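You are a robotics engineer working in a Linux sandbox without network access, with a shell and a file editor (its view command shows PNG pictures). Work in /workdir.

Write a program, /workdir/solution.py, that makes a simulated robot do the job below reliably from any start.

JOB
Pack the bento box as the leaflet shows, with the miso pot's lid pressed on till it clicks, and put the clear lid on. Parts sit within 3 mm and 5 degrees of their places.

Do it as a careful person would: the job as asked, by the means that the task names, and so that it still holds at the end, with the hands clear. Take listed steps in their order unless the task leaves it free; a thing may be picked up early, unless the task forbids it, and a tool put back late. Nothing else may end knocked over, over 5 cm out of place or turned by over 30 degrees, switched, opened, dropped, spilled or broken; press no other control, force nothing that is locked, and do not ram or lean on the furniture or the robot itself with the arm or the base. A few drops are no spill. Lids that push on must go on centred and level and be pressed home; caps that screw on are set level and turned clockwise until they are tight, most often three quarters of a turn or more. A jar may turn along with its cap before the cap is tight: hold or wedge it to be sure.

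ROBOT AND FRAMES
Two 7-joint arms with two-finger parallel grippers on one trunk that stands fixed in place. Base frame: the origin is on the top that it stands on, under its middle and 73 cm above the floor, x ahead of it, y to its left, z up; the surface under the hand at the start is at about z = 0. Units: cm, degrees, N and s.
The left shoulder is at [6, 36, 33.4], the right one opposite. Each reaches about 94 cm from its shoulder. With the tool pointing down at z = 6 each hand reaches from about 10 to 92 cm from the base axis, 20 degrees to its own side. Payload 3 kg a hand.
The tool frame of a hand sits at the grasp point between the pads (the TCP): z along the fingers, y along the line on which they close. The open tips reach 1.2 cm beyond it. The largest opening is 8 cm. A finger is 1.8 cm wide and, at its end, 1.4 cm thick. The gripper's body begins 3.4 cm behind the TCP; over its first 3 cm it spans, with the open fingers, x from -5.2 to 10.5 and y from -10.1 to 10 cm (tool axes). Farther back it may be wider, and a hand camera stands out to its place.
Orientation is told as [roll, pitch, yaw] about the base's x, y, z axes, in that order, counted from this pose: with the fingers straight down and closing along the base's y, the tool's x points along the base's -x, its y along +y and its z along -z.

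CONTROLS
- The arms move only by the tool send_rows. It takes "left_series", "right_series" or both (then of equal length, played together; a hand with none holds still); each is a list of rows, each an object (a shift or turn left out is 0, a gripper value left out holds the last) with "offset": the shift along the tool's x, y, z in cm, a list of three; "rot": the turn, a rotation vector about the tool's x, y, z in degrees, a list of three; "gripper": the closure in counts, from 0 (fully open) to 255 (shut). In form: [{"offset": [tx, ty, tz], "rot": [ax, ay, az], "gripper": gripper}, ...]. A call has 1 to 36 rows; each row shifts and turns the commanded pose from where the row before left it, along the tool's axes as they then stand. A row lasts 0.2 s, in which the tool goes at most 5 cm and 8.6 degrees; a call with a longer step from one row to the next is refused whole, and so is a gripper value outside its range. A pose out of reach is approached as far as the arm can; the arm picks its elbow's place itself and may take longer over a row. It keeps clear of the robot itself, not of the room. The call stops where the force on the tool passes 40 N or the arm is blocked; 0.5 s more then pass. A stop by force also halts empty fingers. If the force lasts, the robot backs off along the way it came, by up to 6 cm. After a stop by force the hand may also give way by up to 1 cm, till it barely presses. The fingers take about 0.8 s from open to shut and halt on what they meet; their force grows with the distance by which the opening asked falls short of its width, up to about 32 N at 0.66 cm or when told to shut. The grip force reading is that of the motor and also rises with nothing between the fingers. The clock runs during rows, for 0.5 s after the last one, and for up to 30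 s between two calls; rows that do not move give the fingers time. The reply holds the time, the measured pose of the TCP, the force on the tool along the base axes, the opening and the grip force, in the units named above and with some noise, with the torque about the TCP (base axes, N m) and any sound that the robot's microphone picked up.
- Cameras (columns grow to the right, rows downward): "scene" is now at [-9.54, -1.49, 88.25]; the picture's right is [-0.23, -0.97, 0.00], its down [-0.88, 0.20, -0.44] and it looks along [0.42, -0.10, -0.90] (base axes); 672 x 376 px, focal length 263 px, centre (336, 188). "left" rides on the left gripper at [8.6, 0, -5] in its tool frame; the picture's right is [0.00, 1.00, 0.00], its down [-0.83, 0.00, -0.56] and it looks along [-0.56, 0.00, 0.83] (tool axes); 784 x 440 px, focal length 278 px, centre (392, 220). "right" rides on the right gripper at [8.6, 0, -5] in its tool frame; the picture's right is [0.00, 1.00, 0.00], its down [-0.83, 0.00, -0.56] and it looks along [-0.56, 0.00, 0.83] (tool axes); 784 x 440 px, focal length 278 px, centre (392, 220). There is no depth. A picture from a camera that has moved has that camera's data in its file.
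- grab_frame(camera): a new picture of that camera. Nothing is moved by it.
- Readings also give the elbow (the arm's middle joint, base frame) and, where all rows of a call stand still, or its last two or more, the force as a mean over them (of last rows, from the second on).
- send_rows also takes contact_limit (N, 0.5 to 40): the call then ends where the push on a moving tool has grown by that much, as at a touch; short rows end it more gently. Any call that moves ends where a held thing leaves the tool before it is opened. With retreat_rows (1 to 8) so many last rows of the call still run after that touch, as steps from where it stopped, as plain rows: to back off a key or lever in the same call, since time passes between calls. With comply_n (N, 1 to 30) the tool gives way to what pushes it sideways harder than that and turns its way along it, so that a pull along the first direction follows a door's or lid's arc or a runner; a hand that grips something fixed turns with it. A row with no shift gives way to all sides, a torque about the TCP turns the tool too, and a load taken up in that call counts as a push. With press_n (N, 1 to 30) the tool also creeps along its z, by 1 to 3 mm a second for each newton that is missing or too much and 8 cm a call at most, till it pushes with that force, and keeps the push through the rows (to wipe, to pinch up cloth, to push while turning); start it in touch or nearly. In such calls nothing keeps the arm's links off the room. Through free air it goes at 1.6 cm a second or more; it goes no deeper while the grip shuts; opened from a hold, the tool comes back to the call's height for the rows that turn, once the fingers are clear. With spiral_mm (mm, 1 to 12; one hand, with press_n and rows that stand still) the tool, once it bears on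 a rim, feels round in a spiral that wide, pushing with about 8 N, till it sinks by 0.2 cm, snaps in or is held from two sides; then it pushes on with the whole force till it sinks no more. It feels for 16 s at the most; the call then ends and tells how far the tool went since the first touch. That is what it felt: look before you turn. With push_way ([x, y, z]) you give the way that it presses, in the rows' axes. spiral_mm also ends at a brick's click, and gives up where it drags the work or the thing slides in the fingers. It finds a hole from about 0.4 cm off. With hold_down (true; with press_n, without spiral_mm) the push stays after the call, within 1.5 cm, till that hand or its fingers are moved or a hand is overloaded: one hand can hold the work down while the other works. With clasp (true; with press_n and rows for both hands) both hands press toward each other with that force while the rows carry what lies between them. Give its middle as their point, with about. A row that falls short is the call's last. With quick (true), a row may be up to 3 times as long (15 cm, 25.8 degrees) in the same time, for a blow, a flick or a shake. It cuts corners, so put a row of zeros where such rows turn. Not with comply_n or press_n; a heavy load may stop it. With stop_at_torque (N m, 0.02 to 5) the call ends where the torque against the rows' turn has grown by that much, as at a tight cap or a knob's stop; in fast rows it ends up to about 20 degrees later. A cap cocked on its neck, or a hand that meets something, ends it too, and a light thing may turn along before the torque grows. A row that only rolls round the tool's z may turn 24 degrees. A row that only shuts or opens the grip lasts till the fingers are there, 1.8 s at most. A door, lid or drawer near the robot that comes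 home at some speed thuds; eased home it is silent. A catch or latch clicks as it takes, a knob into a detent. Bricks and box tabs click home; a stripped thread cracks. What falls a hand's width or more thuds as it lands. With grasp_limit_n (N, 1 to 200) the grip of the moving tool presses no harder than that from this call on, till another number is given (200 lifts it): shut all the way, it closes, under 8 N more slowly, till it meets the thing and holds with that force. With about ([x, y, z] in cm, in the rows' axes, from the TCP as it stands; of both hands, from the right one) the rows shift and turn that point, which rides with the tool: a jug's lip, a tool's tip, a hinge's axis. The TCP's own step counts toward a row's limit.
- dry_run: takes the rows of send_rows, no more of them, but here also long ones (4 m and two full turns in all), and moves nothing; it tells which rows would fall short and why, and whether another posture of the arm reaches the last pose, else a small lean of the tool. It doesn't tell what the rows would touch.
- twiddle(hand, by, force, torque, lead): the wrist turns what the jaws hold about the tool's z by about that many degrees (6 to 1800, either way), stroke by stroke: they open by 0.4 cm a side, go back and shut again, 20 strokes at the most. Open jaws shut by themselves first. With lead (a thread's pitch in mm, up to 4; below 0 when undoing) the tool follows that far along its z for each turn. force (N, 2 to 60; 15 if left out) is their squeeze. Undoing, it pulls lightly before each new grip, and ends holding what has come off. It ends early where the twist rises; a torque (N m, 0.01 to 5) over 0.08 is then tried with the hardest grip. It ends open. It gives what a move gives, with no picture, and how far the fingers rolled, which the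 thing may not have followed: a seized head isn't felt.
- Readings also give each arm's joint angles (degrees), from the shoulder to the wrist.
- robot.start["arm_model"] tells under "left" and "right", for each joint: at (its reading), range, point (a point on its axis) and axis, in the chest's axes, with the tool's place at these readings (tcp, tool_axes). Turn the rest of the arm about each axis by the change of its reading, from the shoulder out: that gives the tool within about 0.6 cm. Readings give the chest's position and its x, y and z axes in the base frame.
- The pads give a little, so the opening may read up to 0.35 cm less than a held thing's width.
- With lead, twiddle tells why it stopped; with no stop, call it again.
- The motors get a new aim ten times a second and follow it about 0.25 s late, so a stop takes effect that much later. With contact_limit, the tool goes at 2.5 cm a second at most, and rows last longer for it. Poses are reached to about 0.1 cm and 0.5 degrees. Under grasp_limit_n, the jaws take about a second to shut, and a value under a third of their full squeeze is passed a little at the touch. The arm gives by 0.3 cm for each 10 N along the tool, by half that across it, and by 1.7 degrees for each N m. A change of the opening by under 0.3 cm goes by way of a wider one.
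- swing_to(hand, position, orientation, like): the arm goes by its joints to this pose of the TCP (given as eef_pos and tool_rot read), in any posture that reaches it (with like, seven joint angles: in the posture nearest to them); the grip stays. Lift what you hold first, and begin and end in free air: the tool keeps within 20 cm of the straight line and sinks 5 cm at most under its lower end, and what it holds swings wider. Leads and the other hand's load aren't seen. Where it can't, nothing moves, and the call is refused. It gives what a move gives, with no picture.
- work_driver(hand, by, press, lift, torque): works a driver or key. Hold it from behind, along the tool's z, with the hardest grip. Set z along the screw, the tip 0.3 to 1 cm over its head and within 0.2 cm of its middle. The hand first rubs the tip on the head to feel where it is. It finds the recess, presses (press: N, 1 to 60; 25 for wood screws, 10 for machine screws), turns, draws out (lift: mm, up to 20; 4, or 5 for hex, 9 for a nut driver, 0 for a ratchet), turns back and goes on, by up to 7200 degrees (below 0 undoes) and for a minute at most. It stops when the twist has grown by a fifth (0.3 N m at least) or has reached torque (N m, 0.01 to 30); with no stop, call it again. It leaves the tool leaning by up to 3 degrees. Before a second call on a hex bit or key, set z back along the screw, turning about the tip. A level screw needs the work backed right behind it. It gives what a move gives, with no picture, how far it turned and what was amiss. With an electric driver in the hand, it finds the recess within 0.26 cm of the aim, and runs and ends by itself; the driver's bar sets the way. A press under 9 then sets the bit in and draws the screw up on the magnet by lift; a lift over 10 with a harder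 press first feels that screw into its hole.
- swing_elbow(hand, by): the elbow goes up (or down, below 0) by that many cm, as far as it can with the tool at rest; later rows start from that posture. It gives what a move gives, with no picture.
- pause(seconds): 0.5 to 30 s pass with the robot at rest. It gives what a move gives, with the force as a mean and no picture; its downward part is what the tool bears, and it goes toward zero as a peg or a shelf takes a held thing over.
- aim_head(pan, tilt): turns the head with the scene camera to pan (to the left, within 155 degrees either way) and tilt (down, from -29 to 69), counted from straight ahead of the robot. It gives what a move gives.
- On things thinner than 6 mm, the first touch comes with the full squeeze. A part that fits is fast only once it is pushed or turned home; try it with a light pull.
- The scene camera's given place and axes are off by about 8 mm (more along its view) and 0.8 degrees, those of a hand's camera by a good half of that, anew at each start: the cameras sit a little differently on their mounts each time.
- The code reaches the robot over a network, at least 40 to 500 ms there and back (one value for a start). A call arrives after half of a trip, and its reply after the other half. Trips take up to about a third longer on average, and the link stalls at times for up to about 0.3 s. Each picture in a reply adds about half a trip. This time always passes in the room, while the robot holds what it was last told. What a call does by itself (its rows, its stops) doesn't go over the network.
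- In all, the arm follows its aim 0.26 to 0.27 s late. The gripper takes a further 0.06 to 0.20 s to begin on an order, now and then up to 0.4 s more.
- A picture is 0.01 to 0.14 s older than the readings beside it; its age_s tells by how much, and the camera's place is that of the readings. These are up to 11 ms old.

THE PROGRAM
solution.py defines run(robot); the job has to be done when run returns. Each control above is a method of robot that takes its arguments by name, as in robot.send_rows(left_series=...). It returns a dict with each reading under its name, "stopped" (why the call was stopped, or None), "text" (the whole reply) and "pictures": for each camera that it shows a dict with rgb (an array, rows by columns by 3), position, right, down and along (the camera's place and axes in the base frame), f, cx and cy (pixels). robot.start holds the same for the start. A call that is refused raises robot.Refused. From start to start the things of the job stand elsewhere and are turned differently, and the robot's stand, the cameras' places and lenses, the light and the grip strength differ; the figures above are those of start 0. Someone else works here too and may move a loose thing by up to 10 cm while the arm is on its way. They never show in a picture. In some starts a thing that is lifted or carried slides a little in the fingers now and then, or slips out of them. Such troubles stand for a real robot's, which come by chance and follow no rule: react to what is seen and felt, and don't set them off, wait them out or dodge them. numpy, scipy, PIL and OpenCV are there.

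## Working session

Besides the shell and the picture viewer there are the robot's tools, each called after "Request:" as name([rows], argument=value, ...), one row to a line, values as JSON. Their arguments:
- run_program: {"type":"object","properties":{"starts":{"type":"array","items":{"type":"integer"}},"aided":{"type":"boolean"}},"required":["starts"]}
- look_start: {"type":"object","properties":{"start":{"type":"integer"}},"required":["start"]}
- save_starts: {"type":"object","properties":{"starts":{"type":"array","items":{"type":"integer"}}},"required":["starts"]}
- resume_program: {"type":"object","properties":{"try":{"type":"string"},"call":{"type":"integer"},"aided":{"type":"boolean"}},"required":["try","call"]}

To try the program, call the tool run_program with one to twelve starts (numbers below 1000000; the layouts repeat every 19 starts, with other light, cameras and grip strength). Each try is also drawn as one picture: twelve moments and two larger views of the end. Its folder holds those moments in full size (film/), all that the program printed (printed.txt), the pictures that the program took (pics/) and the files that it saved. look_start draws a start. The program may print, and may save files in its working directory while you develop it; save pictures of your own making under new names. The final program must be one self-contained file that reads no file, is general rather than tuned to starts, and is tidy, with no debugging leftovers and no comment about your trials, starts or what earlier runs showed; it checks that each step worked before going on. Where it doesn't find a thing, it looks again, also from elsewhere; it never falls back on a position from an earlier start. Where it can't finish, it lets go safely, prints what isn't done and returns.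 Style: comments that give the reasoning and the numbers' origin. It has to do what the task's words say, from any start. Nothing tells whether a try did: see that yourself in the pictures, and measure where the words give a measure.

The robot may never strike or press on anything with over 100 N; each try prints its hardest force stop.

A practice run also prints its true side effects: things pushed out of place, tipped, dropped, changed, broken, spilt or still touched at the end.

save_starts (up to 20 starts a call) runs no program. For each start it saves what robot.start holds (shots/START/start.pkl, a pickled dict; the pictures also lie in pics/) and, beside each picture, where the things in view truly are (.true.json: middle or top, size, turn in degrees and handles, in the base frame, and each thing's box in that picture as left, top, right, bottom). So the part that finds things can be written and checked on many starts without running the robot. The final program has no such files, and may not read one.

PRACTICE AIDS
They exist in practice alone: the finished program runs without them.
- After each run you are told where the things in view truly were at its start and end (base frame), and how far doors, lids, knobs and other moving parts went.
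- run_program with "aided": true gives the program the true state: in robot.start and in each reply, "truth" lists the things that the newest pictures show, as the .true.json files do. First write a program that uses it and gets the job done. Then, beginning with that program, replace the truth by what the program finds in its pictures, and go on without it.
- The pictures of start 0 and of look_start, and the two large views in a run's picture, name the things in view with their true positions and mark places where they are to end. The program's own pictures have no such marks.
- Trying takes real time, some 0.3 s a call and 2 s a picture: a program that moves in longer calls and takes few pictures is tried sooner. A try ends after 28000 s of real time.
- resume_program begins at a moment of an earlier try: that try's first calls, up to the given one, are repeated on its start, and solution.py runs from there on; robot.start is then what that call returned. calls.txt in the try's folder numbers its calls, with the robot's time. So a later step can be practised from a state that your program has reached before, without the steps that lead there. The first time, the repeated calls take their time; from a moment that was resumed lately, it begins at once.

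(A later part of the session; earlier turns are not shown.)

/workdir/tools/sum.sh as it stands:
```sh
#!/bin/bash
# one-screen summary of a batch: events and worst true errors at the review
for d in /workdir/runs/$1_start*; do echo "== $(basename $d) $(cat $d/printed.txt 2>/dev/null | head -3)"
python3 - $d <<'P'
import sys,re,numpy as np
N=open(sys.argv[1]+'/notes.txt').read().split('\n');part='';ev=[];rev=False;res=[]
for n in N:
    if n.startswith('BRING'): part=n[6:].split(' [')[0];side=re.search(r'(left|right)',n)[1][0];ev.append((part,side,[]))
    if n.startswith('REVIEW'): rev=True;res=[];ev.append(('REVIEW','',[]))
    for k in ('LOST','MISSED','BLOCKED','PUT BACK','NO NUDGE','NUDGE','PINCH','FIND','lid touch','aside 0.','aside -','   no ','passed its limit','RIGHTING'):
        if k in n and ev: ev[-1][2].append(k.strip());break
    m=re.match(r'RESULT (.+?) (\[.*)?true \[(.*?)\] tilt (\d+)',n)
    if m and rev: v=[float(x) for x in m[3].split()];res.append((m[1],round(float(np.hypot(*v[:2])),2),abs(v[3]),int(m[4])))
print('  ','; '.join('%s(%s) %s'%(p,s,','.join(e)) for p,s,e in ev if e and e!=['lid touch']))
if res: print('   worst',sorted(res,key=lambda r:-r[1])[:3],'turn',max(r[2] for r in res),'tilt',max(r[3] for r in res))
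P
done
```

Request:
run_program(starts=[19,20,21,22,23,24,25,31], aided=true)

```text
start 19: the program ran to its end; ended at 826 s after 578 calls; force stops 0; side effects: none; picture: runs/033_start19/film.png
truly, at the start (base frame, cm): bento box middle [30.8, -8.9, 2.4], turned -89.0 degrees; long divider middle [47.5, -44.8, 2.9], turned -118.0 degrees; short divider middle [44.4, -43.1, 2.9], turned -118.0 degrees; rice roll middle [29.2, 25.2, 2.3], turned -84.0 degrees; rice roll middle [29.9, 18.7, 2.3], turned -84.0 degrees; rice roll middle [30.7, 12.2, 2.3], turned -84.0 degrees; omelette slice middle [21.8, 17.8, 2.0], turned -84.0 degrees; omelette slice middle [22.5, 11.3, 2.0], turned -84.0 degrees; sushi roll middle [14.5, 17.0, 2.1], turned -84.0 degrees; sushi roll middle [15.3, 10.5, 2.1], turned -84.0 degrees; cherry tomato middle [13.8, 23.6, 2.1], turned -84.0 degrees; meatball middle [21.0, 24.4, 2.2], turned -84.0 degrees; green side cup middle [41.4, 9.4, 1.0], turned -74.0 degrees; orange side cup middle [44.4, -5.3, 1.0], turned -86.0 degrees; miso pot middle [41.4, -25.3, 1.3], turned -78.0 degrees; bento lid middle [23.9, -36.9, 1.7], turned -93.0 degrees
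truly, at the end (base frame, cm): bento box middle [30.7, -9.1, 2.4], turned -87.0 degrees; long divider middle [30.7, -9.1, 2.4], turned -87.0 degrees; short divider middle [30.7, -9.1, 2.4], turned -177.0 degrees; rice roll middle [35.1, -6.5, 2.0], turned -87.0 degrees; rice roll middle [34.9, -2.7, 2.0], turned -87.0 degrees; rice roll middle [34.8, 0.9, 2.0], turned -87.0 degrees; omelette slice middle [26.1, -5.5, 1.7], turned -87.0 degrees; omelette slice middle [25.9, -0.9, 1.7], turned -87.0 degrees; sushi roll middle [26.6, -15.3, 1.8], turned -89.0 degrees; sushi roll middle [26.5, -11.6, 1.8], turned -87.0 degrees; cherry tomato middle [35.5, -12.3, 2.2], turned -81.0 degrees; meatball middle [35.7, -17.7, 2.3], turned -97.0 degrees; green side cup middle [35.3, -12.2, 1.5], turned 18.0 degrees; orange side cup middle [35.6, -17.5, 1.5], turned 6.0 degrees; miso pot middle [26.8, -18.9, 1.8], turned -166.0 degrees; bento lid middle [30.7, -9.1, 5.5], turned -87.0 degrees

start 20: the program ran to its end; ended at 1172 s after 695 calls; force stops 0; side effects: none; picture: runs/033_start20/film.png
truly, at the start (base frame, cm): bento box middle [28.5, -3.8, 2.4], turned -86.0 degrees; long divider middle [48.8, -35.5, 2.9], turned -87.0 degrees; short divider middle [45.2, -35.7, 2.9], turned -87.0 degrees; rice roll middle [33.4, 29.7, 2.3], turned -88.0 degrees; rice roll middle [33.7, 23.2, 2.3], turned -88.0 degrees; rice roll middle [33.9, 16.7, 2.3], turned -88.0 degrees; omelette slice middle [25.5, 22.9, 2.0], turned -88.0 degrees; omelette slice middle [25.7, 16.4, 2.0], turned -88.0 degrees; sushi roll middle [18.2, 22.6, 2.1], turned -88.0 degrees; sushi roll middle [18.4, 16.1, 2.1], turned -88.0 degrees; cherry tomato middle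 [17.9, 29.3, 2.1], turned -88.0 degrees; meatball middle [25.2, 29.6, 2.2], turned -88.0 degrees; green side cup middle [46.0, 10.1, 1.0], turned -107.0 degrees; orange side cup middle [47.3, 0.0, 1.0], turned -81.0 degrees; miso pot middle [46.9, -9.5, 1.3], turned -103.0 degrees; bento lid middle [27.6, -35.9, 1.7], turned -97.0 degrees
truly, at the end (base frame, cm): bento box middle [29.4, -3.8, 2.4], turned -86.0 degrees; long divider middle [29.3, -3.8, 2.4], turned -86.0 degrees; short divider middle [29.4, -3.8, 2.4], turned -176.0 degrees; rice roll middle [33.8, -1.1, 2.0], turned -85.0 degrees; rice roll middle [33.5, 2.5, 2.0], turned -86.0 degrees; rice roll middle [33.2, 6.2, 2.0], turned -86.0 degrees; omelette slice middle [24.7, -0.3, 1.7], turned -86.0 degrees; omelette slice middle [24.3, 4.3, 1.7], turned -86.0 degrees; sushi roll middle [25.3, -10.1, 1.8], turned -86.0 degrees; sushi roll middle [25.0, -6.6, 1.8], turned -86.0 degrees; cherry tomato middle [34.1, -6.6, 2.2], turned -73.0 degrees; meatball middle [34.5, -12.2, 2.3], turned -114.0 degrees; green side cup middle [34.1, -6.7, 1.5], turned -12.0 degrees; orange side cup middle [34.5, -12.2, 1.5], turned 17.0 degrees; miso pot middle [25.6, -13.8, 1.8], turned 171.0 degrees; bento lid middle [29.4, -3.8, 5.5], turned -86.0 degrees

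start 21: the program ran to its end; ended at 836 s after 653 calls; force stops 0; side effects: none; picture: runs/033_start21/film.png
truly, at the start (base frame, cm): bento box middle [31.4, -4.9, 2.4], turned -87.0 degrees; long divider middle [46.1, -37.3, 2.9], turned -102.0 degrees; short divider middle [42.6, -36.6, 2.9], turned -102.0 degrees; rice roll middle [31.3, 28.4, 2.3], turned -88.0 degrees; rice roll middle [31.5, 21.9, 2.3], turned -88.0 degrees; rice roll middle [31.7, 15.4, 2.3], turned -88.0 degrees; omelette slice middle [23.3, 21.7, 2.0], turned -88.0 degrees; omelette slice middle [23.5, 15.2, 2.0], turned -88.0 degrees; sushi roll middle [16.0, 21.4, 2.1], turned -88.0 degrees; sushi roll middle [16.2, 14.9, 2.1], turned -88.0 degrees; cherry tomato middle [15.8, 28.1, 2.1], turned -88.0 degrees; meatball middle [23.1, 28.4, 2.2], turned -88.0 degrees; green side cup middle [48.5, 7.6, 1.0], turned -66.0 degrees; orange side cup middle [49.9, -2.5, 1.0], turned -88.0 degrees; miso pot middle [45.9, -8.7, 1.3], turned -104.0 degrees; bento lid middle [27.7, -34.2, 1.7], turned -90.0 degrees
truly, at the end (base frame, cm): bento box middle [31.3, -5.4, 2.4], turned -87.0 degrees; long divider middle [31.3, -5.3, 2.4], turned -87.0 degrees; short divider middle [31.3, -5.3, 2.4], turned -177.0 degrees; rice roll middle [35.7, -2.8, 2.0], turned -87.0 degrees; rice roll middle [35.5, 0.7, 2.0], turned -87.0 degrees; rice roll middle [35.4, 4.4, 2.0], turned -88.0 degrees; omelette slice middle [26.7, -1.9, 1.7], turned -87.0 degrees; omelette slice middle [26.6, 2.7, 1.7], turned -87.0 degrees; sushi roll middle [27.1, -11.6, 1.8], turned -85.0 degrees; sushi roll middle [27.0, -8.0, 1.8], turned -86.0 degrees; cherry tomato middle [36.0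, -8.4, 2.2], turned -85.0 degrees; meatball middle [36.0, -13.8, 2.2], turned -106.0 degrees; green side cup middle [36.0, -8.4, 1.5], turned 26.0 degrees; orange side cup middle [36.3, -13.9, 1.5], turned 5.0 degrees; miso pot middle [27.2, -15.2, 1.8], turned 168.0 degrees; bento lid middle [31.4, -5.3, 5.5], turned -87.0 degrees

start 22: the program ran to its end; ended at 715 s after 433 calls; force stops 0; side effects: none; picture: runs/033_start22/film.png
truly, at the start (base frame, cm): bento box middle [30.7, -3.3, 2.4], turned -86.0 degrees; long divider middle [47.6, -39.0, 2.9], turned -93.0 degrees; short divider middle [44.0, -38.9, 2.9], turned -93.0 degrees; rice roll middle [40.5, 29.1, 2.3], turned -103.0 degrees; rice roll middle [39.0, 22.7, 2.3], turned -103.0 degrees; rice roll middle [37.6, 16.4, 2.3], turned -103.0 degrees; omelette slice middle [31.0, 24.6, 2.0], turned -103.0 degrees; omelette slice middle [29.6, 18.3, 2.0], turned -103.0 degrees; sushi roll middle [23.9, 26.2, 2.1], turned -103.0 degrees; sushi roll middle [22.5, 19.9, 2.1], turned -103.0 degrees; cherry tomato middle [25.5, 32.8, 2.1], turned -103.0 degrees; meatball middle [32.6, 31.1, 2.2], turned -103.0 degrees; green side cup middle [45.7, 7.0, 1.0], turned -93.0 degrees; orange side cup middle [45.1, -0.6, 1.0], turned -87.0 degrees; miso pot middle [47.7, -8.2, 1.3], turned -91.0 degrees; bento lid middle [26.8, -31.9, 1.7], turned -90.0 degrees
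truly, at the end (base frame, cm): bento box middle [31.1, -3.6, 2.4], turned -85.0 degrees; long divider middle [31.0, -3.6, 2.4], turned -85.0 degrees; short divider middle [31.0, -3.6, 2.4], turned -175.0 degrees; rice roll middle [35.3, -0.9, 2.0], turned -85.0 degrees; rice roll middle [35.1, 2.6, 2.0], turned -85.0 degrees; rice roll middle [34.8, 6.3, 2.0], turned -85.0 degrees; omelette slice middle [26.3, -0.3, 1.7], turned -85.0 degrees; omelette slice middle [25.9, 4.4, 1.7], turned -86.0 degrees; sushi roll middle [27.1, -9.9, 1.8], turned -86.0 degrees; sushi roll middle [26.8, -6.3, 1.8], turned -86.0 degrees; cherry tomato middle [35.8, -6.5, 2.2], turned -143.0 degrees; meatball middle [36.3, -12.1, 2.3], turned -99.0 degrees; green side cup middle [35.7, -6.5, 1.5], turned 1.0 degrees; orange side cup middle [36.1, -12.0, 1.5], turned 7.0 degrees; miso pot middle [27.4, -13.6, 1.8], turned 4.0 degrees; bento lid middle [31.1, -3.6, 5.5], turned -85.0 degrees

start 23: the program ran to its end; ended at 785 s after 552 calls; force stops 0; side effects: none; picture: runs/033_start23/film.png
truly, at the start (base frame, cm): bento box middle [31.0, -4.3, 2.4], turned -93.0 degrees; long divider middle [50.0, -36.4, 2.9], turned -85.0 degrees; short divider middle [46.4, -36.7, 2.9], turned -85.0 degrees; rice roll middle [40.7, 28.6, 2.3], turned -115.0 degrees; rice roll middle [37.9, 22.7, 2.3], turned -115.0 degrees; rice roll middle [35.2, 16.8, 2.3], turned -115.0 degrees; omelette slice middle [30.5, 26.1, 2.0], turned -115.0 degrees; omelette slice middle [27.8, 20.3, 2.0], turned -115.0 degrees; sushi roll middle [23.9, 29.2, 2.1], turned -115.0 degrees; sushi roll middle [21.1, 23.3, 2.1], turned -115.0 degrees; cherry tomato middle [26.7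, 35.3, 2.1], turned -115.0 degrees; meatball middle [33.3, 32.2, 2.2], turned -115.0 degrees; green side cup middle [47.4, 5.9, 1.0], turned -79.0 degrees; orange side cup middle [48.4, -1.1, 1.0], turned -88.0 degrees; miso pot middle [44.6, -7.3, 1.3], turned -86.0 degrees; bento lid middle [29.3, -34.6, 1.7], turned -85.0 degrees
truly, at the end (base frame, cm): bento box middle [30.5, -4.8, 2.4], turned -92.0 degrees; long divider middle [30.5, -4.7, 2.4], turned -92.0 degrees; short divider middle [30.5, -4.7, 2.4], turned -2.0 degrees; rice roll middle [35.2, -2.4, 2.0], turned -91.0 degrees; rice roll middle [35.2, 1.2, 2.0], turned -92.0 degrees; rice roll middle [35.3, 4.8, 2.0], turned -92.0 degrees; omelette slice middle [26.1, -0.9, 1.7], turned -92.0 degrees; omelette slice middle [26.4, 3.6, 1.7], turned -92.0 degrees; sushi roll middle [25.9, -10.6, 1.8], turned -90.0 degrees; sushi roll middle [26.0, -7.0, 1.8], turned -92.0 degrees; cherry tomato middle [35.1, -8.2, 2.2], turned -74.0 degrees; meatball middle [34.7, -13.6, 2.3], turned -117.0 degrees; green side cup middle [35.1, -8.2, 1.5], turned 10.0 degrees; orange side cup middle [34.6, -13.6, 1.5], turned 0.0 degrees; miso pot middle [25.7, -14.3, 1.8], turned -177.0 degrees; bento lid middle [30.6, -4.7, 5.5], turned -92.0 degrees

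start 24: the program ran to its end; ended at 239 s after 99 calls; force stops 0; side effects: none; picture: runs/033_start24/film.png
truly, at the start (base frame, cm): bento box middle [26.1, -3.8, 2.4], turned -98.0 degrees; long divider middle [51.3, -34.8, 2.9], turned -81.0 degrees; short divider middle [47.7, -35.4, 2.9], turned -81.0 degrees; rice roll middle [33.4, 32.9, 2.3], turned -83.0 degrees; rice roll middle [34.1, 26.5, 2.3], turned -83.0 degrees; rice roll middle [34.9, 20.0, 2.3], turned -83.0 degrees; omelette slice middle [26.0, 25.5, 2.0], turned -83.0 degrees; omelette slice middle [26.8, 19.0, 2.0], turned -83.0 degrees; sushi roll middle [18.7, 24.6, 2.1], turned -83.0 degrees; sushi roll middle [19.5, 18.1, 2.1], turned -83.0 degrees; cherry tomato middle [17.9, 31.3, 2.1], turned -83.0 degrees; meatball middle [25.2, 32.1, 2.2], turned -83.0 degrees; green side cup middle [43.9, 8.4, 1.0], turned -115.0 degrees; orange side cup middle [41.9, -1.2, 1.0], turned -98.0 degrees; miso pot middle [43.3, -7.1, 1.3], turned -82.0 degrees; bento lid middle [26.5, -35.1, 1.7], turned -78.0 degrees
truly, at the end (base frame, cm): bento box middle [26.1, -3.8, 2.4], turned -98.0 degrees; long divider middle [51.3, -34.8, 2.9], turned -81.0 degrees; short divider middle [47.7, -35.4, 2.9], turned -81.0 degrees; rice roll middle [33.4, 32.9, 2.3], turned -83.0 degrees; rice roll middle [34.1, 26.5, 2.3], turned -83.0 degrees; rice roll middle [34.9, 20.0, 2.3], turned -83.0 degrees; omelette slice middle [26.0, 25.5, 2.0], turned -83.0 degrees; omelette slice middle [26.8, 19.0, 2.0], turned -83.0 degrees; sushi roll middle [18.7, 24.6, 2.1], turned -83.0 degrees; sushi roll middle [19.5, 18.1, 2.1], turned -83.0 degrees; cherry tomato middle [17.9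, 31.3, 2.1], turned -83.0 degrees; meatball middle [25.2, 32.1, 2.2], turned -83.0 degrees; green side cup middle [43.9, 8.4, 1.0], turned -115.0 degrees; orange side cup middle [41.9, -1.2, 1.0], turned -98.0 degrees; miso pot middle [43.3, -7.1, 1.3], turned -82.0 degrees; bento lid middle [26.5, -35.1, 1.7], turned -78.0 degrees
Stopped: the long divider could not be packed. Not done: long divider, short divider, rice roll, rice roll, rice roll, omelette slice, omelette slice, orange side cup, green side cup, meatball, cherry tomato, sushi roll, sushi roll, miso pot, pot lid, bento lid.

start 25: the program ran to its end; ended at 914 s after 646 calls; force stops 0; side effects: none; picture: runs/033_start25/film.png
truly, at the start (base frame, cm): bento box middle [30.4, -2.0, 2.4], turned -86.0 degrees; long divider middle [54.0, -33.3, 2.9], turned -121.0 degrees; short divider middle [50.9, -31.5, 2.9], turned -121.0 degrees; rice roll middle [38.4, 34.1, 2.3], turned -76.0 degrees; rice roll middle [40.0, 27.8, 2.3], turned -76.0 degrees; rice roll middle [41.6, 21.5, 2.3], turned -76.0 degrees; omelette slice middle [32.1, 25.8, 2.0], turned -76.0 degrees; omelette slice middle [33.7, 19.5, 2.0], turned -76.0 degrees; sushi roll middle [25.0, 24.0, 2.1], turned -76.0 degrees; sushi roll middle [26.6, 17.7, 2.1], turned -76.0 degrees; cherry tomato middle [23.3, 30.4, 2.1], turned -76.0 degrees; meatball middle [30.4, 32.3, 2.2], turned -76.0 degrees; green side cup middle [45.3, 8.2, 1.0], turned -96.0 degrees; orange side cup middle [46.7, -2.8, 1.0], turned -92.0 degrees; miso pot middle [46.9, -8.8, 1.3], turned -77.0 degrees; bento lid middle [27.1, -31.8, 1.7], turned -111.0 degrees
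truly, at the end (base frame, cm): bento box middle [30.1, -2.5, 2.4], turned -86.0 degrees; long divider middle [30.1, -2.5, 2.4], turned -86.0 degrees; short divider middle [30.1, -2.5, 2.4], turned -176.0 degrees; rice roll middle [34.5, 0.1, 2.0], turned -86.0 degrees; rice roll middle [34.2, 3.7, 2.0], turned -86.0 degrees; rice roll middle [33.9, 7.3, 2.0], turned -86.0 degrees; omelette slice middle [25.4, 0.9, 1.7], turned -86.0 degrees; omelette slice middle [25.1, 5.4, 1.7], turned -86.0 degrees; sushi roll middle [26.1, -8.7, 1.8], turned -86.0 degrees; sushi roll middle [25.8, -5.2, 1.8], turned -86.0 degrees; cherry tomato middle [34.8, -5.6, 2.2], turned -116.0 degrees; meatball middle [35.1, -10.9, 2.3], turned -67.0 degrees; green side cup middle [34.8, -5.5, 1.5], turned -1.0 degrees; orange side cup middle [34.8, -11.1, 1.5], turned 2.0 degrees; miso pot middle [26.4, -12.5, 1.8], turned 17.0 degrees; bento lid middle [30.2, -2.6, 5.5], turned -86.0 degrees

start 31: the program ran to its end; ended at 750 s after 481 calls; force stops 0; side effects: none; picture: runs/033_start31/film.png
truly, at the start (base frame, cm): bento box middle [30.2, -5.0, 2.4], turned -86.0 degrees; long divider middle [50.0, -37.1, 2.9], turned -87.0 degrees; short divider middle [46.4, -37.3, 2.9], turned -87.0 degrees; rice roll middle [32.2, 27.5, 2.3], turned -94.0 degrees; rice roll middle [31.7, 21.0, 2.3], turned -94.0 degrees; rice roll middle [31.3, 14.5, 2.3], turned -94.0 degrees; omelette slice middle [23.6, 21.5, 2.0], turned -94.0 degrees; omelette slice middle [23.1, 15.0, 2.0], turned -94.0 degrees; sushi roll middle [16.3, 22.0, 2.1], turned -94.0 degrees; sushi roll middle [15.9, 15.5, 2.1], turned -94.0 degrees; cherry tomato middle [16.7, 28.7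, 2.1], turned -94.0 degrees; meatball middle [24.0, 28.2, 2.2], turned -94.0 degrees; green side cup middle [41.8, 12.9, 1.0], turned -118.0 degrees; orange side cup middle [45.2, -0.6, 1.0], turned -76.0 degrees; miso pot middle [44.1, -9.8, 1.3], turned -66.0 degrees; bento lid middle [28.5, -36.5, 1.7], turned -73.0 degrees
truly, at the end (base frame, cm): bento box middle [29.6, -5.4, 2.4], turned -85.0 degrees; long divider middle [29.7, -5.4, 2.4], turned -85.0 degrees; short divider middle [29.7, -5.4, 2.4], turned -175.0 degrees; rice roll middle [33.9, -2.7, 2.0], turned -85.0 degrees; rice roll middle [33.6, 1.0, 2.0], turned -85.0 degrees; rice roll middle [33.3, 4.6, 2.0], turned -85.0 degrees; omelette slice middle [24.8, -2.0, 1.7], turned -85.0 degrees; omelette slice middle [24.5, 2.5, 1.7], turned -85.0 degrees; sushi roll middle [25.6, -11.8, 1.8], turned -84.0 degrees; sushi roll middle [25.5, -8.2, 1.8], turned -85.0 degrees; cherry tomato middle [34.2, -8.3, 2.2], turned -89.0 degrees; meatball middle [34.9, -13.7, 2.3], turned -94.0 degrees; green side cup middle [34.3, -8.2, 1.5], turned -24.0 degrees; orange side cup middle [34.8, -13.6, 1.5], turned 19.0 degrees; miso pot middle [25.9, -15.4, 1.8], turned -151.0 degrees; bento lid middle [29.7, -5.5, 5.5], turned -85.0 degrees
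```

```bash
cd /workdir; tools/sum.sh $(ls runs | tail -1 | cut -c1-3)
```

```text
== 033_start19 
   meatball(r) PINCH; sushi roll(r) NUDGE; REVIEW() NUDGE,NUDGE
   worst [('omelette slice', 0.19, 0.06, 0), ('cherry tomato', 0.18, 0.0, 0), ('rice roll', 0.16, 1.03, 0)] turn 1.96 tilt 0
== 033_start20 
   short divider(r) aside 0.,aside -,aside 0.,aside -,BLOCKED,aside 0.,aside -,aside 0.,aside -,BLOCKED,PUT BACK; rice roll(r) LOST,FIND; orange side cup(r) NUDGE; sushi roll(r) NUDGE; REVIEW() NUDGE,NUDGE,NUDGE
   worst [('cherry tomato', 0.18, 0.0, 0), ('green side cup', 0.17, 0.0, 0), ('omelette slice', 0.14, 0.06, 0)] turn 0.93 tilt 0
== 033_start21 
   green side cup(r) NUDGE; meatball(r) PINCH; REVIEW() NUDGE,PINCH; REVIEW() NUDGE,PINCH; REVIEW() NUDGE,PINCH
   worst [('orange side cup', 0.31, 0.0, 0), ('meatball', 0.31, 0.0, 26), ('meatball', 0.21, 0.0, 26)] turn 2.29 tilt 26
== 033_start22 
   
   worst [('orange side cup', 0.16, 0.0, 0), ('green side cup', 0.15, 0.0, 0), ('omelette slice', 0.11, 0.33, 0)] turn 0.69 tilt 0
== 033_start23 
   omelette slice(r) LOST,FIND; REVIEW() PINCH
   worst [('orange side cup', 0.17, 0.0, 0), ('meatball', 0.17, 0.0, 0), ('bento lid', 0.14, 0.5, 0)] turn 1.59 tilt 0
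== 033_start24 Stopped: the long divider could not be packed. Not done: long divider, short divider, rice roll, rice roll, rice roll, omelette slice, omelette slice, orange side cup, green side cup, meatball, cherry tomato, sushi roll, sushi roll, miso pot, pot lid, bento lid.
   long divider(r) FIND; long divider(r) FIND; long divider(r) FIND; long divider(r) FIND; long divider(r) FIND; long divider(r) FIND; long divider(r) FIND; long divider(r) FIND
== 033_start25 
   meatball(r) PINCH,PINCH,PINCH; REVIEW() NUDGE,PINCH; REVIEW() NUDGE,PINCH; REVIEW() PINCH
   worst [('orange side cup', 0.21, 0.0, 0), ('meatball', 0.18, 0.0, 10), ('rice roll', 0.14, 0.14, 0)] turn 0.21 tilt 10
== 033_start31 
   meatball(r) LOST,FIND; sushi roll(r) BLOCKED,NUDGE
   worst [('green side cup', 0.18, 0.0, 0), ('omelette slice', 0.18, 0.13, 0), ('orange side cup', 0.17, 0.0, 0)] turn 0.88 tilt 0
```

```bash
cd /workdir; ls; wc -l src/*.py; ls runs | tail -20; cat build.sh
```

```text
build.sh
dev
pics
runs
shots
solution.py
src
src_v1
src_v2
start0
tools
view
  123 src/00_head.py
  282 src/10_arm.py
   27 src/20_truth.py
  437 src/20_vision.py
   55 src/25_dev.py
  921 src/30_job.py
 1845 total
026_start14
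027_start12
027_start14
028_start11
028_start12
029_start12
029_start18
030_start12
030_start18
031_start11
031_start18
032_start18
033_start19
033_start20
033_start21
033_start22
033_start23
033_start24
033_start25
033_start31
#!/bin/bash
cd /workdir
if [ "$1" = final ]; then cat src/00_head.py src/10_arm.py src/20_vision.py src/30_job.py | grep -v '# DEV$' > solution.py
else cat src/00_head.py src/10_arm.py src/20_vision.py src/25_dev.py src/30_job.py $1 > solution.py; fi
(cd /tmp && python3 -c "import runpy;runpy.run_path('/workdir/solution.py')"); python3 -m pyflakes solution.py 2>/dev/null | head
```

```bash
cd /workdir; cat src/00_head.py src/10_arm.py
```

```text
"""Packs the bento box as its leaflet shows. Units: cm, degrees, N."""
from collections import namedtuple
from dataclasses import dataclass
from itertools import product

import cv2
import numpy as np
from scipy.ndimage import gaussian_filter1d, minimum_filter1d
from scipy.optimize import least_squares
from scipy.spatial.transform import Rotation

# A thing's pose is [x, y, height of its foot, yaw]; a tool's pose is
# [x, y, z, yaw, pitch, roll], the pitch being a lean about the line on which it closes.


@dataclass(frozen=True)
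class Part:
    name: str
    size: tuple          # along its own x, y and z; the fingers close along y
    period: int          # turn after which it is the same again; 0 for a round thing
    bite: float = 0.0    # how far the finger tips go down past its top
    force: float = 8.0   # squeeze: food is soft, the cups are thin
    drop: float = 0.0    # height from which it is let go in the box


@dataclass(eq=False)
class Thing:
    part: Part
    pose: np.ndarray
    place: np.ndarray = None   # in the box's frame, once it has been packed
    fallen: bool = False       # whether it has ever slipped out of the fingers


# The fingers flare out 1.9 cm above their tips and would wedge against the box's wall,
# so the wide pieces are held by their top and let go a little above the floor.
BOX = Part('bento box', (24.4, 18.4, 4.8), 180)
LONG_DIVIDER = Part('long divider', (23.4, 0.4, 3.8), 180, 1.7, 200)
SHORT_DIVIDER = Part('short divider', (17.4, 0.4, 3.8), 180, 1.7, 200)
RICE = Part('rice roll', (3.0, 5.0, 3.0), 180, 0.9, 8, 0.25)
OMELETTE = Part('omelette slice', (3.2, 4.8, 2.4), 180, 0.75, 8, 0.45)
GREEN_CUP = Part('green side cup', (4.75, 4.75, 2.1), 0, 0.55, 5, 0.5)
ORANGE_CUP = Part('orange side cup', (4.75, 4.75, 2.1), 0, 0.55, 5, 0.5)
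MEATBALL = Part('meatball', (3.1, 3.1, 2.8), 0, 1.55, 3)
TOMATO = Part('cherry tomato', (2.9, 2.9, 2.6), 0, 1.45, 6)
SUSHI = Part('sushi roll', (3.1, 3.1, 2.6), 360, 1.6, 6, 0.15)
POT = Part('miso pot', (2.8, 2.8, 2.6), 0, 1.6, 8, 0.15)
POT_LID = Part('pot lid', (3.1, 3.1, 1.1), 0, 0.8, 200)
CLEAR_LID = Part('bento lid', (25.4, 19.4, 3.3), 180, 1.3, 200)

FLOOR = 0.5        # the box's floor above the table
RIM = 4.8          # and its rim
CUP_RIM = 2.6      # a side cup's rim, in the box
RACK = 1.0         # the dividers' foot in their rack
BOARD = 0.8        # the chopping board's top above the table
COVERED = 3.8      # the clear lid's foot when it is home on the box

DIVIDERS = (LONG_DIVIDER, SHORT_DIVIDER)
CUPS = (GREEN_CUP, ORANGE_CUP)
BALLS = (TOMATO, MEATBALL)
# What sits in or on another part, and how far above that part's foot.
SEATS = {MEATBALL: (ORANGE_CUP, 0.4), TOMATO: (GREEN_CUP, 0.4), POT_LID: (POT, 2.0)}

# The leaflet's steps in their order, each with its place as measured on the
# leaflet's plan: from the box's middle to the right, away from the reader, up, turn.
LEAFLET = [
    (LONG_DIVIDER, (0, 0, FLOOR, 0)),
    (SHORT_DIVIDER, (0, 0, FLOOR, 90)),
    (RICE, (-9.6, 4.5, FLOOR, 0)),
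    (RICE, (-6.0, 4.5, FLOOR, 0)),
    (RICE, (-2.4, 4.5, FLOOR, 0)),
    (OMELETTE, (-8.3, -4.5, FLOOR, 0)),
    (OMELETTE, (-3.7, -4.5, FLOOR, 0)),
    (ORANGE_CUP, (8.7, 4.5, FLOOR, 0)),
    (GREEN_CUP, (3.3, 4.5, FLOOR, 0)),
    (MEATBALL, (8.7, 4.5, FLOOR + 0.4, 0)),
    (TOMATO, (3.3, 4.5, FLOOR + 0.4, 0)),
    (SUSHI, (2.4, -4.5, FLOOR, 0)),
    (SUSHI, (6.0, -4.5, FLOOR, 0)),
    (POT, (9.6, -4.5, FLOOR, 0)),
    (POT_LID, (9.6, -4.5, FLOOR + 2.0, 0)),
    (CLEAR_LID, (0, 0, COVERED, 0)),
]


class Trouble(Exception):
    """A step that could not be done."""


def wrap(angle, period=360):
    return (angle + period / 2) % period - period / 2


def heading(yaw):
    return np.array([np.cos(np.radians(yaw)), np.sin(np.radians(yaw))])


def bearing(vector):
    return np.degrees(np.arctan2(vector[1], vector[0]))


def apart(a, b):
    """Distance between two places, seen from above."""
    return float(np.hypot(a[0] - b[0], a[1] - b[1]))


def placed(pose, points):
    """Points of a thing's own frame, in the base frame."""
    c, s = heading(pose[3])
    return np.asarray(points, float) @ np.array([[c, s, 0], [-s, c, 0], [0, 0, 1]]) + pose[:3]


def compose(pose, inner):
    """The pose of what sits at `inner` in the frame of a thing at `pose`."""
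    return np.append(placed(pose, inner[:3]), pose[3] + inner[3])


def relative(pose, other):
    """The pose `other` in the frame of a thing at `pose`."""
    c, s = heading(pose[3])
    x, y, z = other[:3] - pose[:3]
    return np.array([c * x + s * y, c * y - s * x, z, other[3] - pose[3]])


# ------------------------------------------------------------------ the arms

SHOULDERS = {'left': np.array([6.0, 36.0, 33.4]), 'right': np.array([6.0, -36.0, 33.4])}
CAMERA_MOUNT = np.array([8.62, 0.0, -5.05])
CAMERA_DOWN = 34.2   # the pitch at which a hand's camera looks straight down
TIP = 1.2            # the finger tips beyond the TCP
FARTHEST = 66.0      # x that the wrist's top may reach: the wall behind the leaflet is at 75
TRAVEL = 8.5         # TCP height at which the finger tips clear the box's rim by 2.5 cm


def tool_axes(yaw, pitch, roll=0.0):
    turn = Rotation.from_euler('xyz', [roll, pitch, yaw], degrees=True)
    return turn.as_matrix() @ np.diag([-1.0, 1.0, -1.0])


def tool_for_camera(x, y, z, yaw, pitch):
    """The tool's pose that puts its camera at x, y, z."""
    return np.r_[np.array([x, y, z]) - tool_axes(yaw, pitch) @ CAMERA_MOUNT, yaw, pitch, 0]


def overreach(tool):
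    """How far the wrist, whose top is 31 behind the TCP, comes too near the back wall."""
    return max(tool[0] - 31 * tool_axes(*tool[3:])[0, 2] - FARTHEST, 0)


def raised(tool, z):
    return np.r_[tool[:2], z, tool[3:]]


def swung(tool, pivot, turn):
    """The tool's pose after a turn (a rotation vector in the base's axes) about a point."""
    rotation = Rotation.from_rotvec(turn, degrees=True)
    axes = rotation.as_matrix() @ tool_axes(*tool[3:]) @ tool_axes(0, 0)
    roll, pitch, yaw = Rotation.from_matrix(axes).as_euler('xyz', degrees=True)
    return np.r_[pivot + rotation.apply(tool[:3] - pivot), tool[3] + wrap(yaw - tool[3]), pitch, roll]


def hand_blocks(opening):
    """The hand as blocks (lowest and highest corner) in the tool's frame, for y >= 0.

    The first three are the body, the electronics and the camera; the others make
    a finger, which is 1.4 thick and from 1.9 above its tip flares by 0.7 for each cm.
    """
    blocks = [[[-2.7, -1, -12], [2.7, 10.1, -3.4]],
              [[-5.7, -1, -12], [-2.7, 3.5, -5.2]],
              [[2.7, -1, -12], [11.0, 2.4, -5.7]]]
    for flare in (0, 0.15, 0.3, 0.45, 0.6, 0.75, 0.9, 1.2):
        lowest = TIP - (1.85 + flare / 0.7 if flare else 0)
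        blocks.append([[-0.9, opening / 2, -3.4], [0.9, opening / 2 + 1.38 + flare, lowest]])
    return np.array(blocks)


class Arm:
    """One arm. Rows are steps from the commanded pose, so that pose is tracked here."""

    def __init__(self, robot, side):
        self.robot, self.side = robot, side
        self.sign = 1 if side == 'right' else -1
        self.shoulder = SHOULDERS[side]
        self.other_shoulder = SHOULDERS['left' if side == 'right' else 'right']
        self.aim = np.zeros(6)
        self.holding = False
        self.clicks = 0
        self._read(robot.start)
        self._adopt()

    def _read(self, reply):
        def reading(name):
            return reply[f'{self.side}_{name}']
        roll, pitch, yaw = reading('tool_rot')
        self.at = np.r_[reading('eef_pos'), self.aim[3] + wrap(yaw - self.aim[3]), pitch, roll]
        self.opening = reading('opening')
        self.joints = reading('joint angles')
        text = reply.get('text', '')
        self.text = text  # DEV
        self.force = np.array(reply.get(f'{self.side}_mean force', reading('wrist_force')))  # DEV
        self.torque = np.array(reading('torque'))  # DEV
        self.clicks += any(line.startswith('heard') and ('snap' in line or 'click' in line)
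                           for line in text.splitlines())
        if 'left the tool' in text or self.opening < 0.15:
            self.holding = False

    def _adopt(self):
        """After a stop, or a pose out of reach, the robot goes on from where it is."""
        self.aim = self.at.copy()

    def _rows(self, way, step, turn):
        """Rows through the poses of `way`, each with the pose that it ends at."""
        rows, last, axes = [], self.aim, tool_axes(*self.aim[3:])
        for goal in way:
            start = last
            count = max(np.linalg.norm(goal[:3] - start[:3]) / step,
                        np.linalg.norm(goal[3:] - start[3:]) / turn, 1)
            for pose in np.linspace(start, goal, int(np.ceil(count)) + 1)[1:]:
                new_axes = tool_axes(*pose[3:])
                rot = Rotation.from_matrix(axes.T @ new_axes).as_rotvec(degrees=True)
                row = {'offset': (axes.T @ (pose[:3] - last[:3])).tolist(), 'rot': rot.tolist()}
                rows.append((row, pose))
                last, axes = pose, new_axes
        return rows

    def _send(self, rows, **options):
        reply = self.robot.send_rows(**{f'{self.side}_series': rows}, **options)
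        self._read(reply)
        return reply['stopped']

    def move(self, *way, step=4.0, opening=None, **options):
        """Goes through the poses in straight lines. Tells whether it got to the last."""
        rows = self._rows([np.asarray(pose, float) for pose in way], step, turn=6.5)
        if opening is not None:
            # The fingers are empty; under a grasp limit they would close too slowly.
            rows[0][0]['gripper'], options['grasp_limit_n'] = self._counts(opening), 200
        for first in range(0, len(rows), 36):
            batch = rows[first:first + 36]
            self.aim = batch[-1][1]
            stopped = self._send([row for row, _ in batch], **options)
            if (stopped or np.linalg.norm(self.at[:3] - self.aim[:3]) > 0.6
                    or np.abs(self.at[3:] - self.aim[3:]).max() > 3):
                self._adopt()
                return False
        return True

    def feel_to(self, goal, limit=3.0, step=0.5):
        """Goes slowly to `goal`, unless it touches something with `limit` first."""
        return self.move(self.aim + goal - self.at, step=step, contact_limit=limit)

    def trim(self, goal, within=0.06, level=0.12):
        """Takes out what is read to be left of the way to `goal`. Tells whether it moved freely.

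        The joints stick and slip by about 1 mm, so a full correction would overshoot.
        """
        for _ in range(5 if level > 0.1 else 8):
            error = goal - self.at
            if np.hypot(*error[:2]) < within and abs(error[2]) < level and abs(error[3]) < 5 * within:
                break
            if not self.move(self.aim + 0.65 * error, contact_limit=3):
                return False
        return True

    def drag(self, shift, force):
        """Moves by `shift` while pressing down; the first rows let the push build up."""
        self.move(*[self.aim] * 3, self.aim + shift, step=0.1, press_n=force)
        self._adopt()

    @staticmethod
    def _counts(opening):
        return int(round(255 * (1 - min(max(opening, 0), 8) / 8)))

    def open_to(self, opening):
        self.holding = False
        if self._send([{'gripper': self._counts(opening)}]):
            self._adopt()

    def shut(self, force):
        if self._send([{'gripper': 255}], grasp_limit_n=force):
            self._adopt()

    def rest(self, seconds=0.5):
        self._read(self.robot.pause(seconds=seconds))

    def azimuth(self, place):
        return bearing(place[:2] - self.shoulder[:2])

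    def yaw_for(self, place, yaw):
        """`yaw` plus the whole turns that the last joint needs (its range: -209 to 119)."""
        middle = self.azimuth(place) + self.sign * 45
        return middle + wrap(yaw - middle)

    def reach(self, tool):
        """How far (cm) a pose lies within what the arm reaches with its elbow up.

        From the arm's model: the wrist is 20.7 behind the TCP and 8.8 to the side
        of the tool's axis, and can be from 21.1 to 71.9 away from the shoulder.
        """
        along = tool_axes(*tool[3:])[:, 2]
        flange = tool[:3] - 20.7 * along - self.shoulder
        outward = np.append(flange[:2], 0)
        outward -= (outward @ along) * along
        wrist = np.linalg.norm(flange - 8.8 * outward / np.linalg.norm(outward))
        return min(wrist - 21.3, 70.5 - wrist)

    def ease(self, tool):
        """Like `reach`, with the last joint's range and the back wall counted in."""
        if overreach(tool) > 0.01:
            return -overreach(tool)
        return min(self.reach(tool), (150 - abs(tool[3] - self.azimuth(tool) - self.sign * 45)) / 10)

    def base_gap(self, tool):
        """How far the hand's body is from the axis of the other arm's base; it needs about 10 cm."""
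        corners = np.array([[x, side * high[1], high[2]] for low, high in hand_blocks(0)[:3]
                            for x in (low[0], high[0]) for side in np.linspace(-1, 1, 5)])
        points = corners @ tool_axes(*tool[3:]).T + tool[:3]
        return np.hypot(*(points[:, :2] - self.other_shoulder[:2]).T).min()

    def eased(self, tool):
        """A pose shifted till it is in easy reach, and clear of the wall and the other arm's base."""
        tool = tool - [overreach(tool), 0, 0, 0, 0, 0]
        for _ in range(40):
            if self.reach(tool) < 1.5:
                tool[:2] += heading(self.azimuth(tool)) * (1 if apart(tool, self.shoulder) < 50 else -1)
            elif self.base_gap(tool) < 12:
                tool[:2] += heading(bearing(tool[:2] - self.other_shoulder[:2]))
            else:
                break
        return tool

    def can_follow(self, *way):
        """Asks the robot whether all of this way is in reach and clear of itself."""
        rows = [row for row, _ in self._rows(way, step=25.0, turn=60.0)]
        return 'fall short' not in self.robot.dry_run(**{f'{self.side}_series': rows})['text']

    def route(self, start, goal, height=TRAVEL):
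        """A way from one pose to another: up, across and down.

        It bends round the arm's own shoulder, which the tool can't come near. Near the
        other arm's base it goes straight in and out, and turns only from 25 cm off,
        where even the clear lid's corners pass.
        """
        height = max(height, min(start[2], goal[2]))
        rise, arrive = (raised(pose, max(height, pose[2])) for pose in (start, goal))
        leave, come = rise.copy(), arrive.copy()
        for pose in (leave, come):
            away = pose[:2] - self.other_shoulder[:2]
            pose[:2] += heading(bearing(away)) * max(25 - np.hypot(*away), 0)
        across = np.linspace(leave, come, int(max(apart(leave, come) / 12, abs(come[3] - leave[3]) / 20)) + 2)
        nearest = min(apart(leave, self.shoulder), apart(come, self.shoulder), 40)
        for pose in across[1:-1]:
            pose[:2] += heading(self.azimuth(pose)) * max(nearest - apart(pose, self.shoulder), 0)
            pose[:] = self.eased(pose)
        way, last = [], start
        for pose in [rise, *across, arrive, goal]:
            if np.abs(pose - last).max() > 0.02:
                way.append(pose)
                last = pose
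        return way or [goal]

    def travel(self, goal, height=TRAVEL, **options):
        return self.move(*self.route(self.aim, np.asarray(goal, float), height), **options)

    def rise(self, height=TRAVEL, step=1.5):
        """Goes straight up, to `height` and by 3 cm at least."""
        return self.move(raised(self.aim, max(height, self.aim[2] + 3)), step=step)

    def swing(self, x, y, z, yaw):
        """Goes by the joints to an upright pose, with the elbow in the upright plane through it.

        The two links are 32.66 and 39.28 long. The hand has to be empty.
        """
        pose = np.array([x, y, z, yaw, 0, 0], float)
        azimuth, out, up = self.azimuth(pose), apart(pose, self.shoulder) - 8.8, z - 12.7
        span = min(np.hypot(out, up), 70)
        elbow = 206.8 - np.degrees(np.arccos((32.66**2 + 39.28**2 - span**2) / (2 * 32.66 * 39.28)))
        upper = bearing([up, out]) - 14.6 - np.degrees(
            np.arccos((32.66**2 + span**2 - 39.28**2) / (2 * 32.66 * span)))
        like = [self.sign * azimuth, upper, 0, elbow, 0, 180 - upper - elbow, self.sign * (azimuth - yaw)]
        self.rise(16, 4)
        try:
            self._read(self.robot.swing_to(hand=self.side, position=pose[:3].tolist(),
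                                           orientation=[0, 0, float(wrap(yaw))],
                                           like=[float(angle) for angle in like]))
        except self.robot.Refused:
            return False
        self.at[3] = yaw + wrap(self.at[3] - yaw)
        self.aim = pose if np.abs(self.at - pose).max() < 1 else self.at.copy()
        return self.aim is pose

    def lift_elbow(self, sunk=40):
        """Near its shoulder the arm lets its elbow sink outward, where it could meet a wall."""
        if abs(self.joints[2]) >= sunk:
            radius = np.clip(apart(self.aim, self.shoulder), 36, 65)
            place = self.shoulder[:2] + radius * heading(self.azimuth(self.aim))
            self.swing(*place, 22, self.yaw_for(place, self.aim[3]))

    def park(self):
        """Waits on its own side of the table, so high that the other arm passes below."""
        spot = np.r_[(50.0, -37, 58) if self.side == 'right' else (42.0, 46, 42), 0, 0, 0]
        if np.abs(self.aim - spot).max() < 1:
            return
        self.rise(16, 4)
        if not (self.travel(spot, height=16) or self.swing(*spot[:4])):
            raise Trouble(f'the {self.side} arm does not get out of the way')
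```

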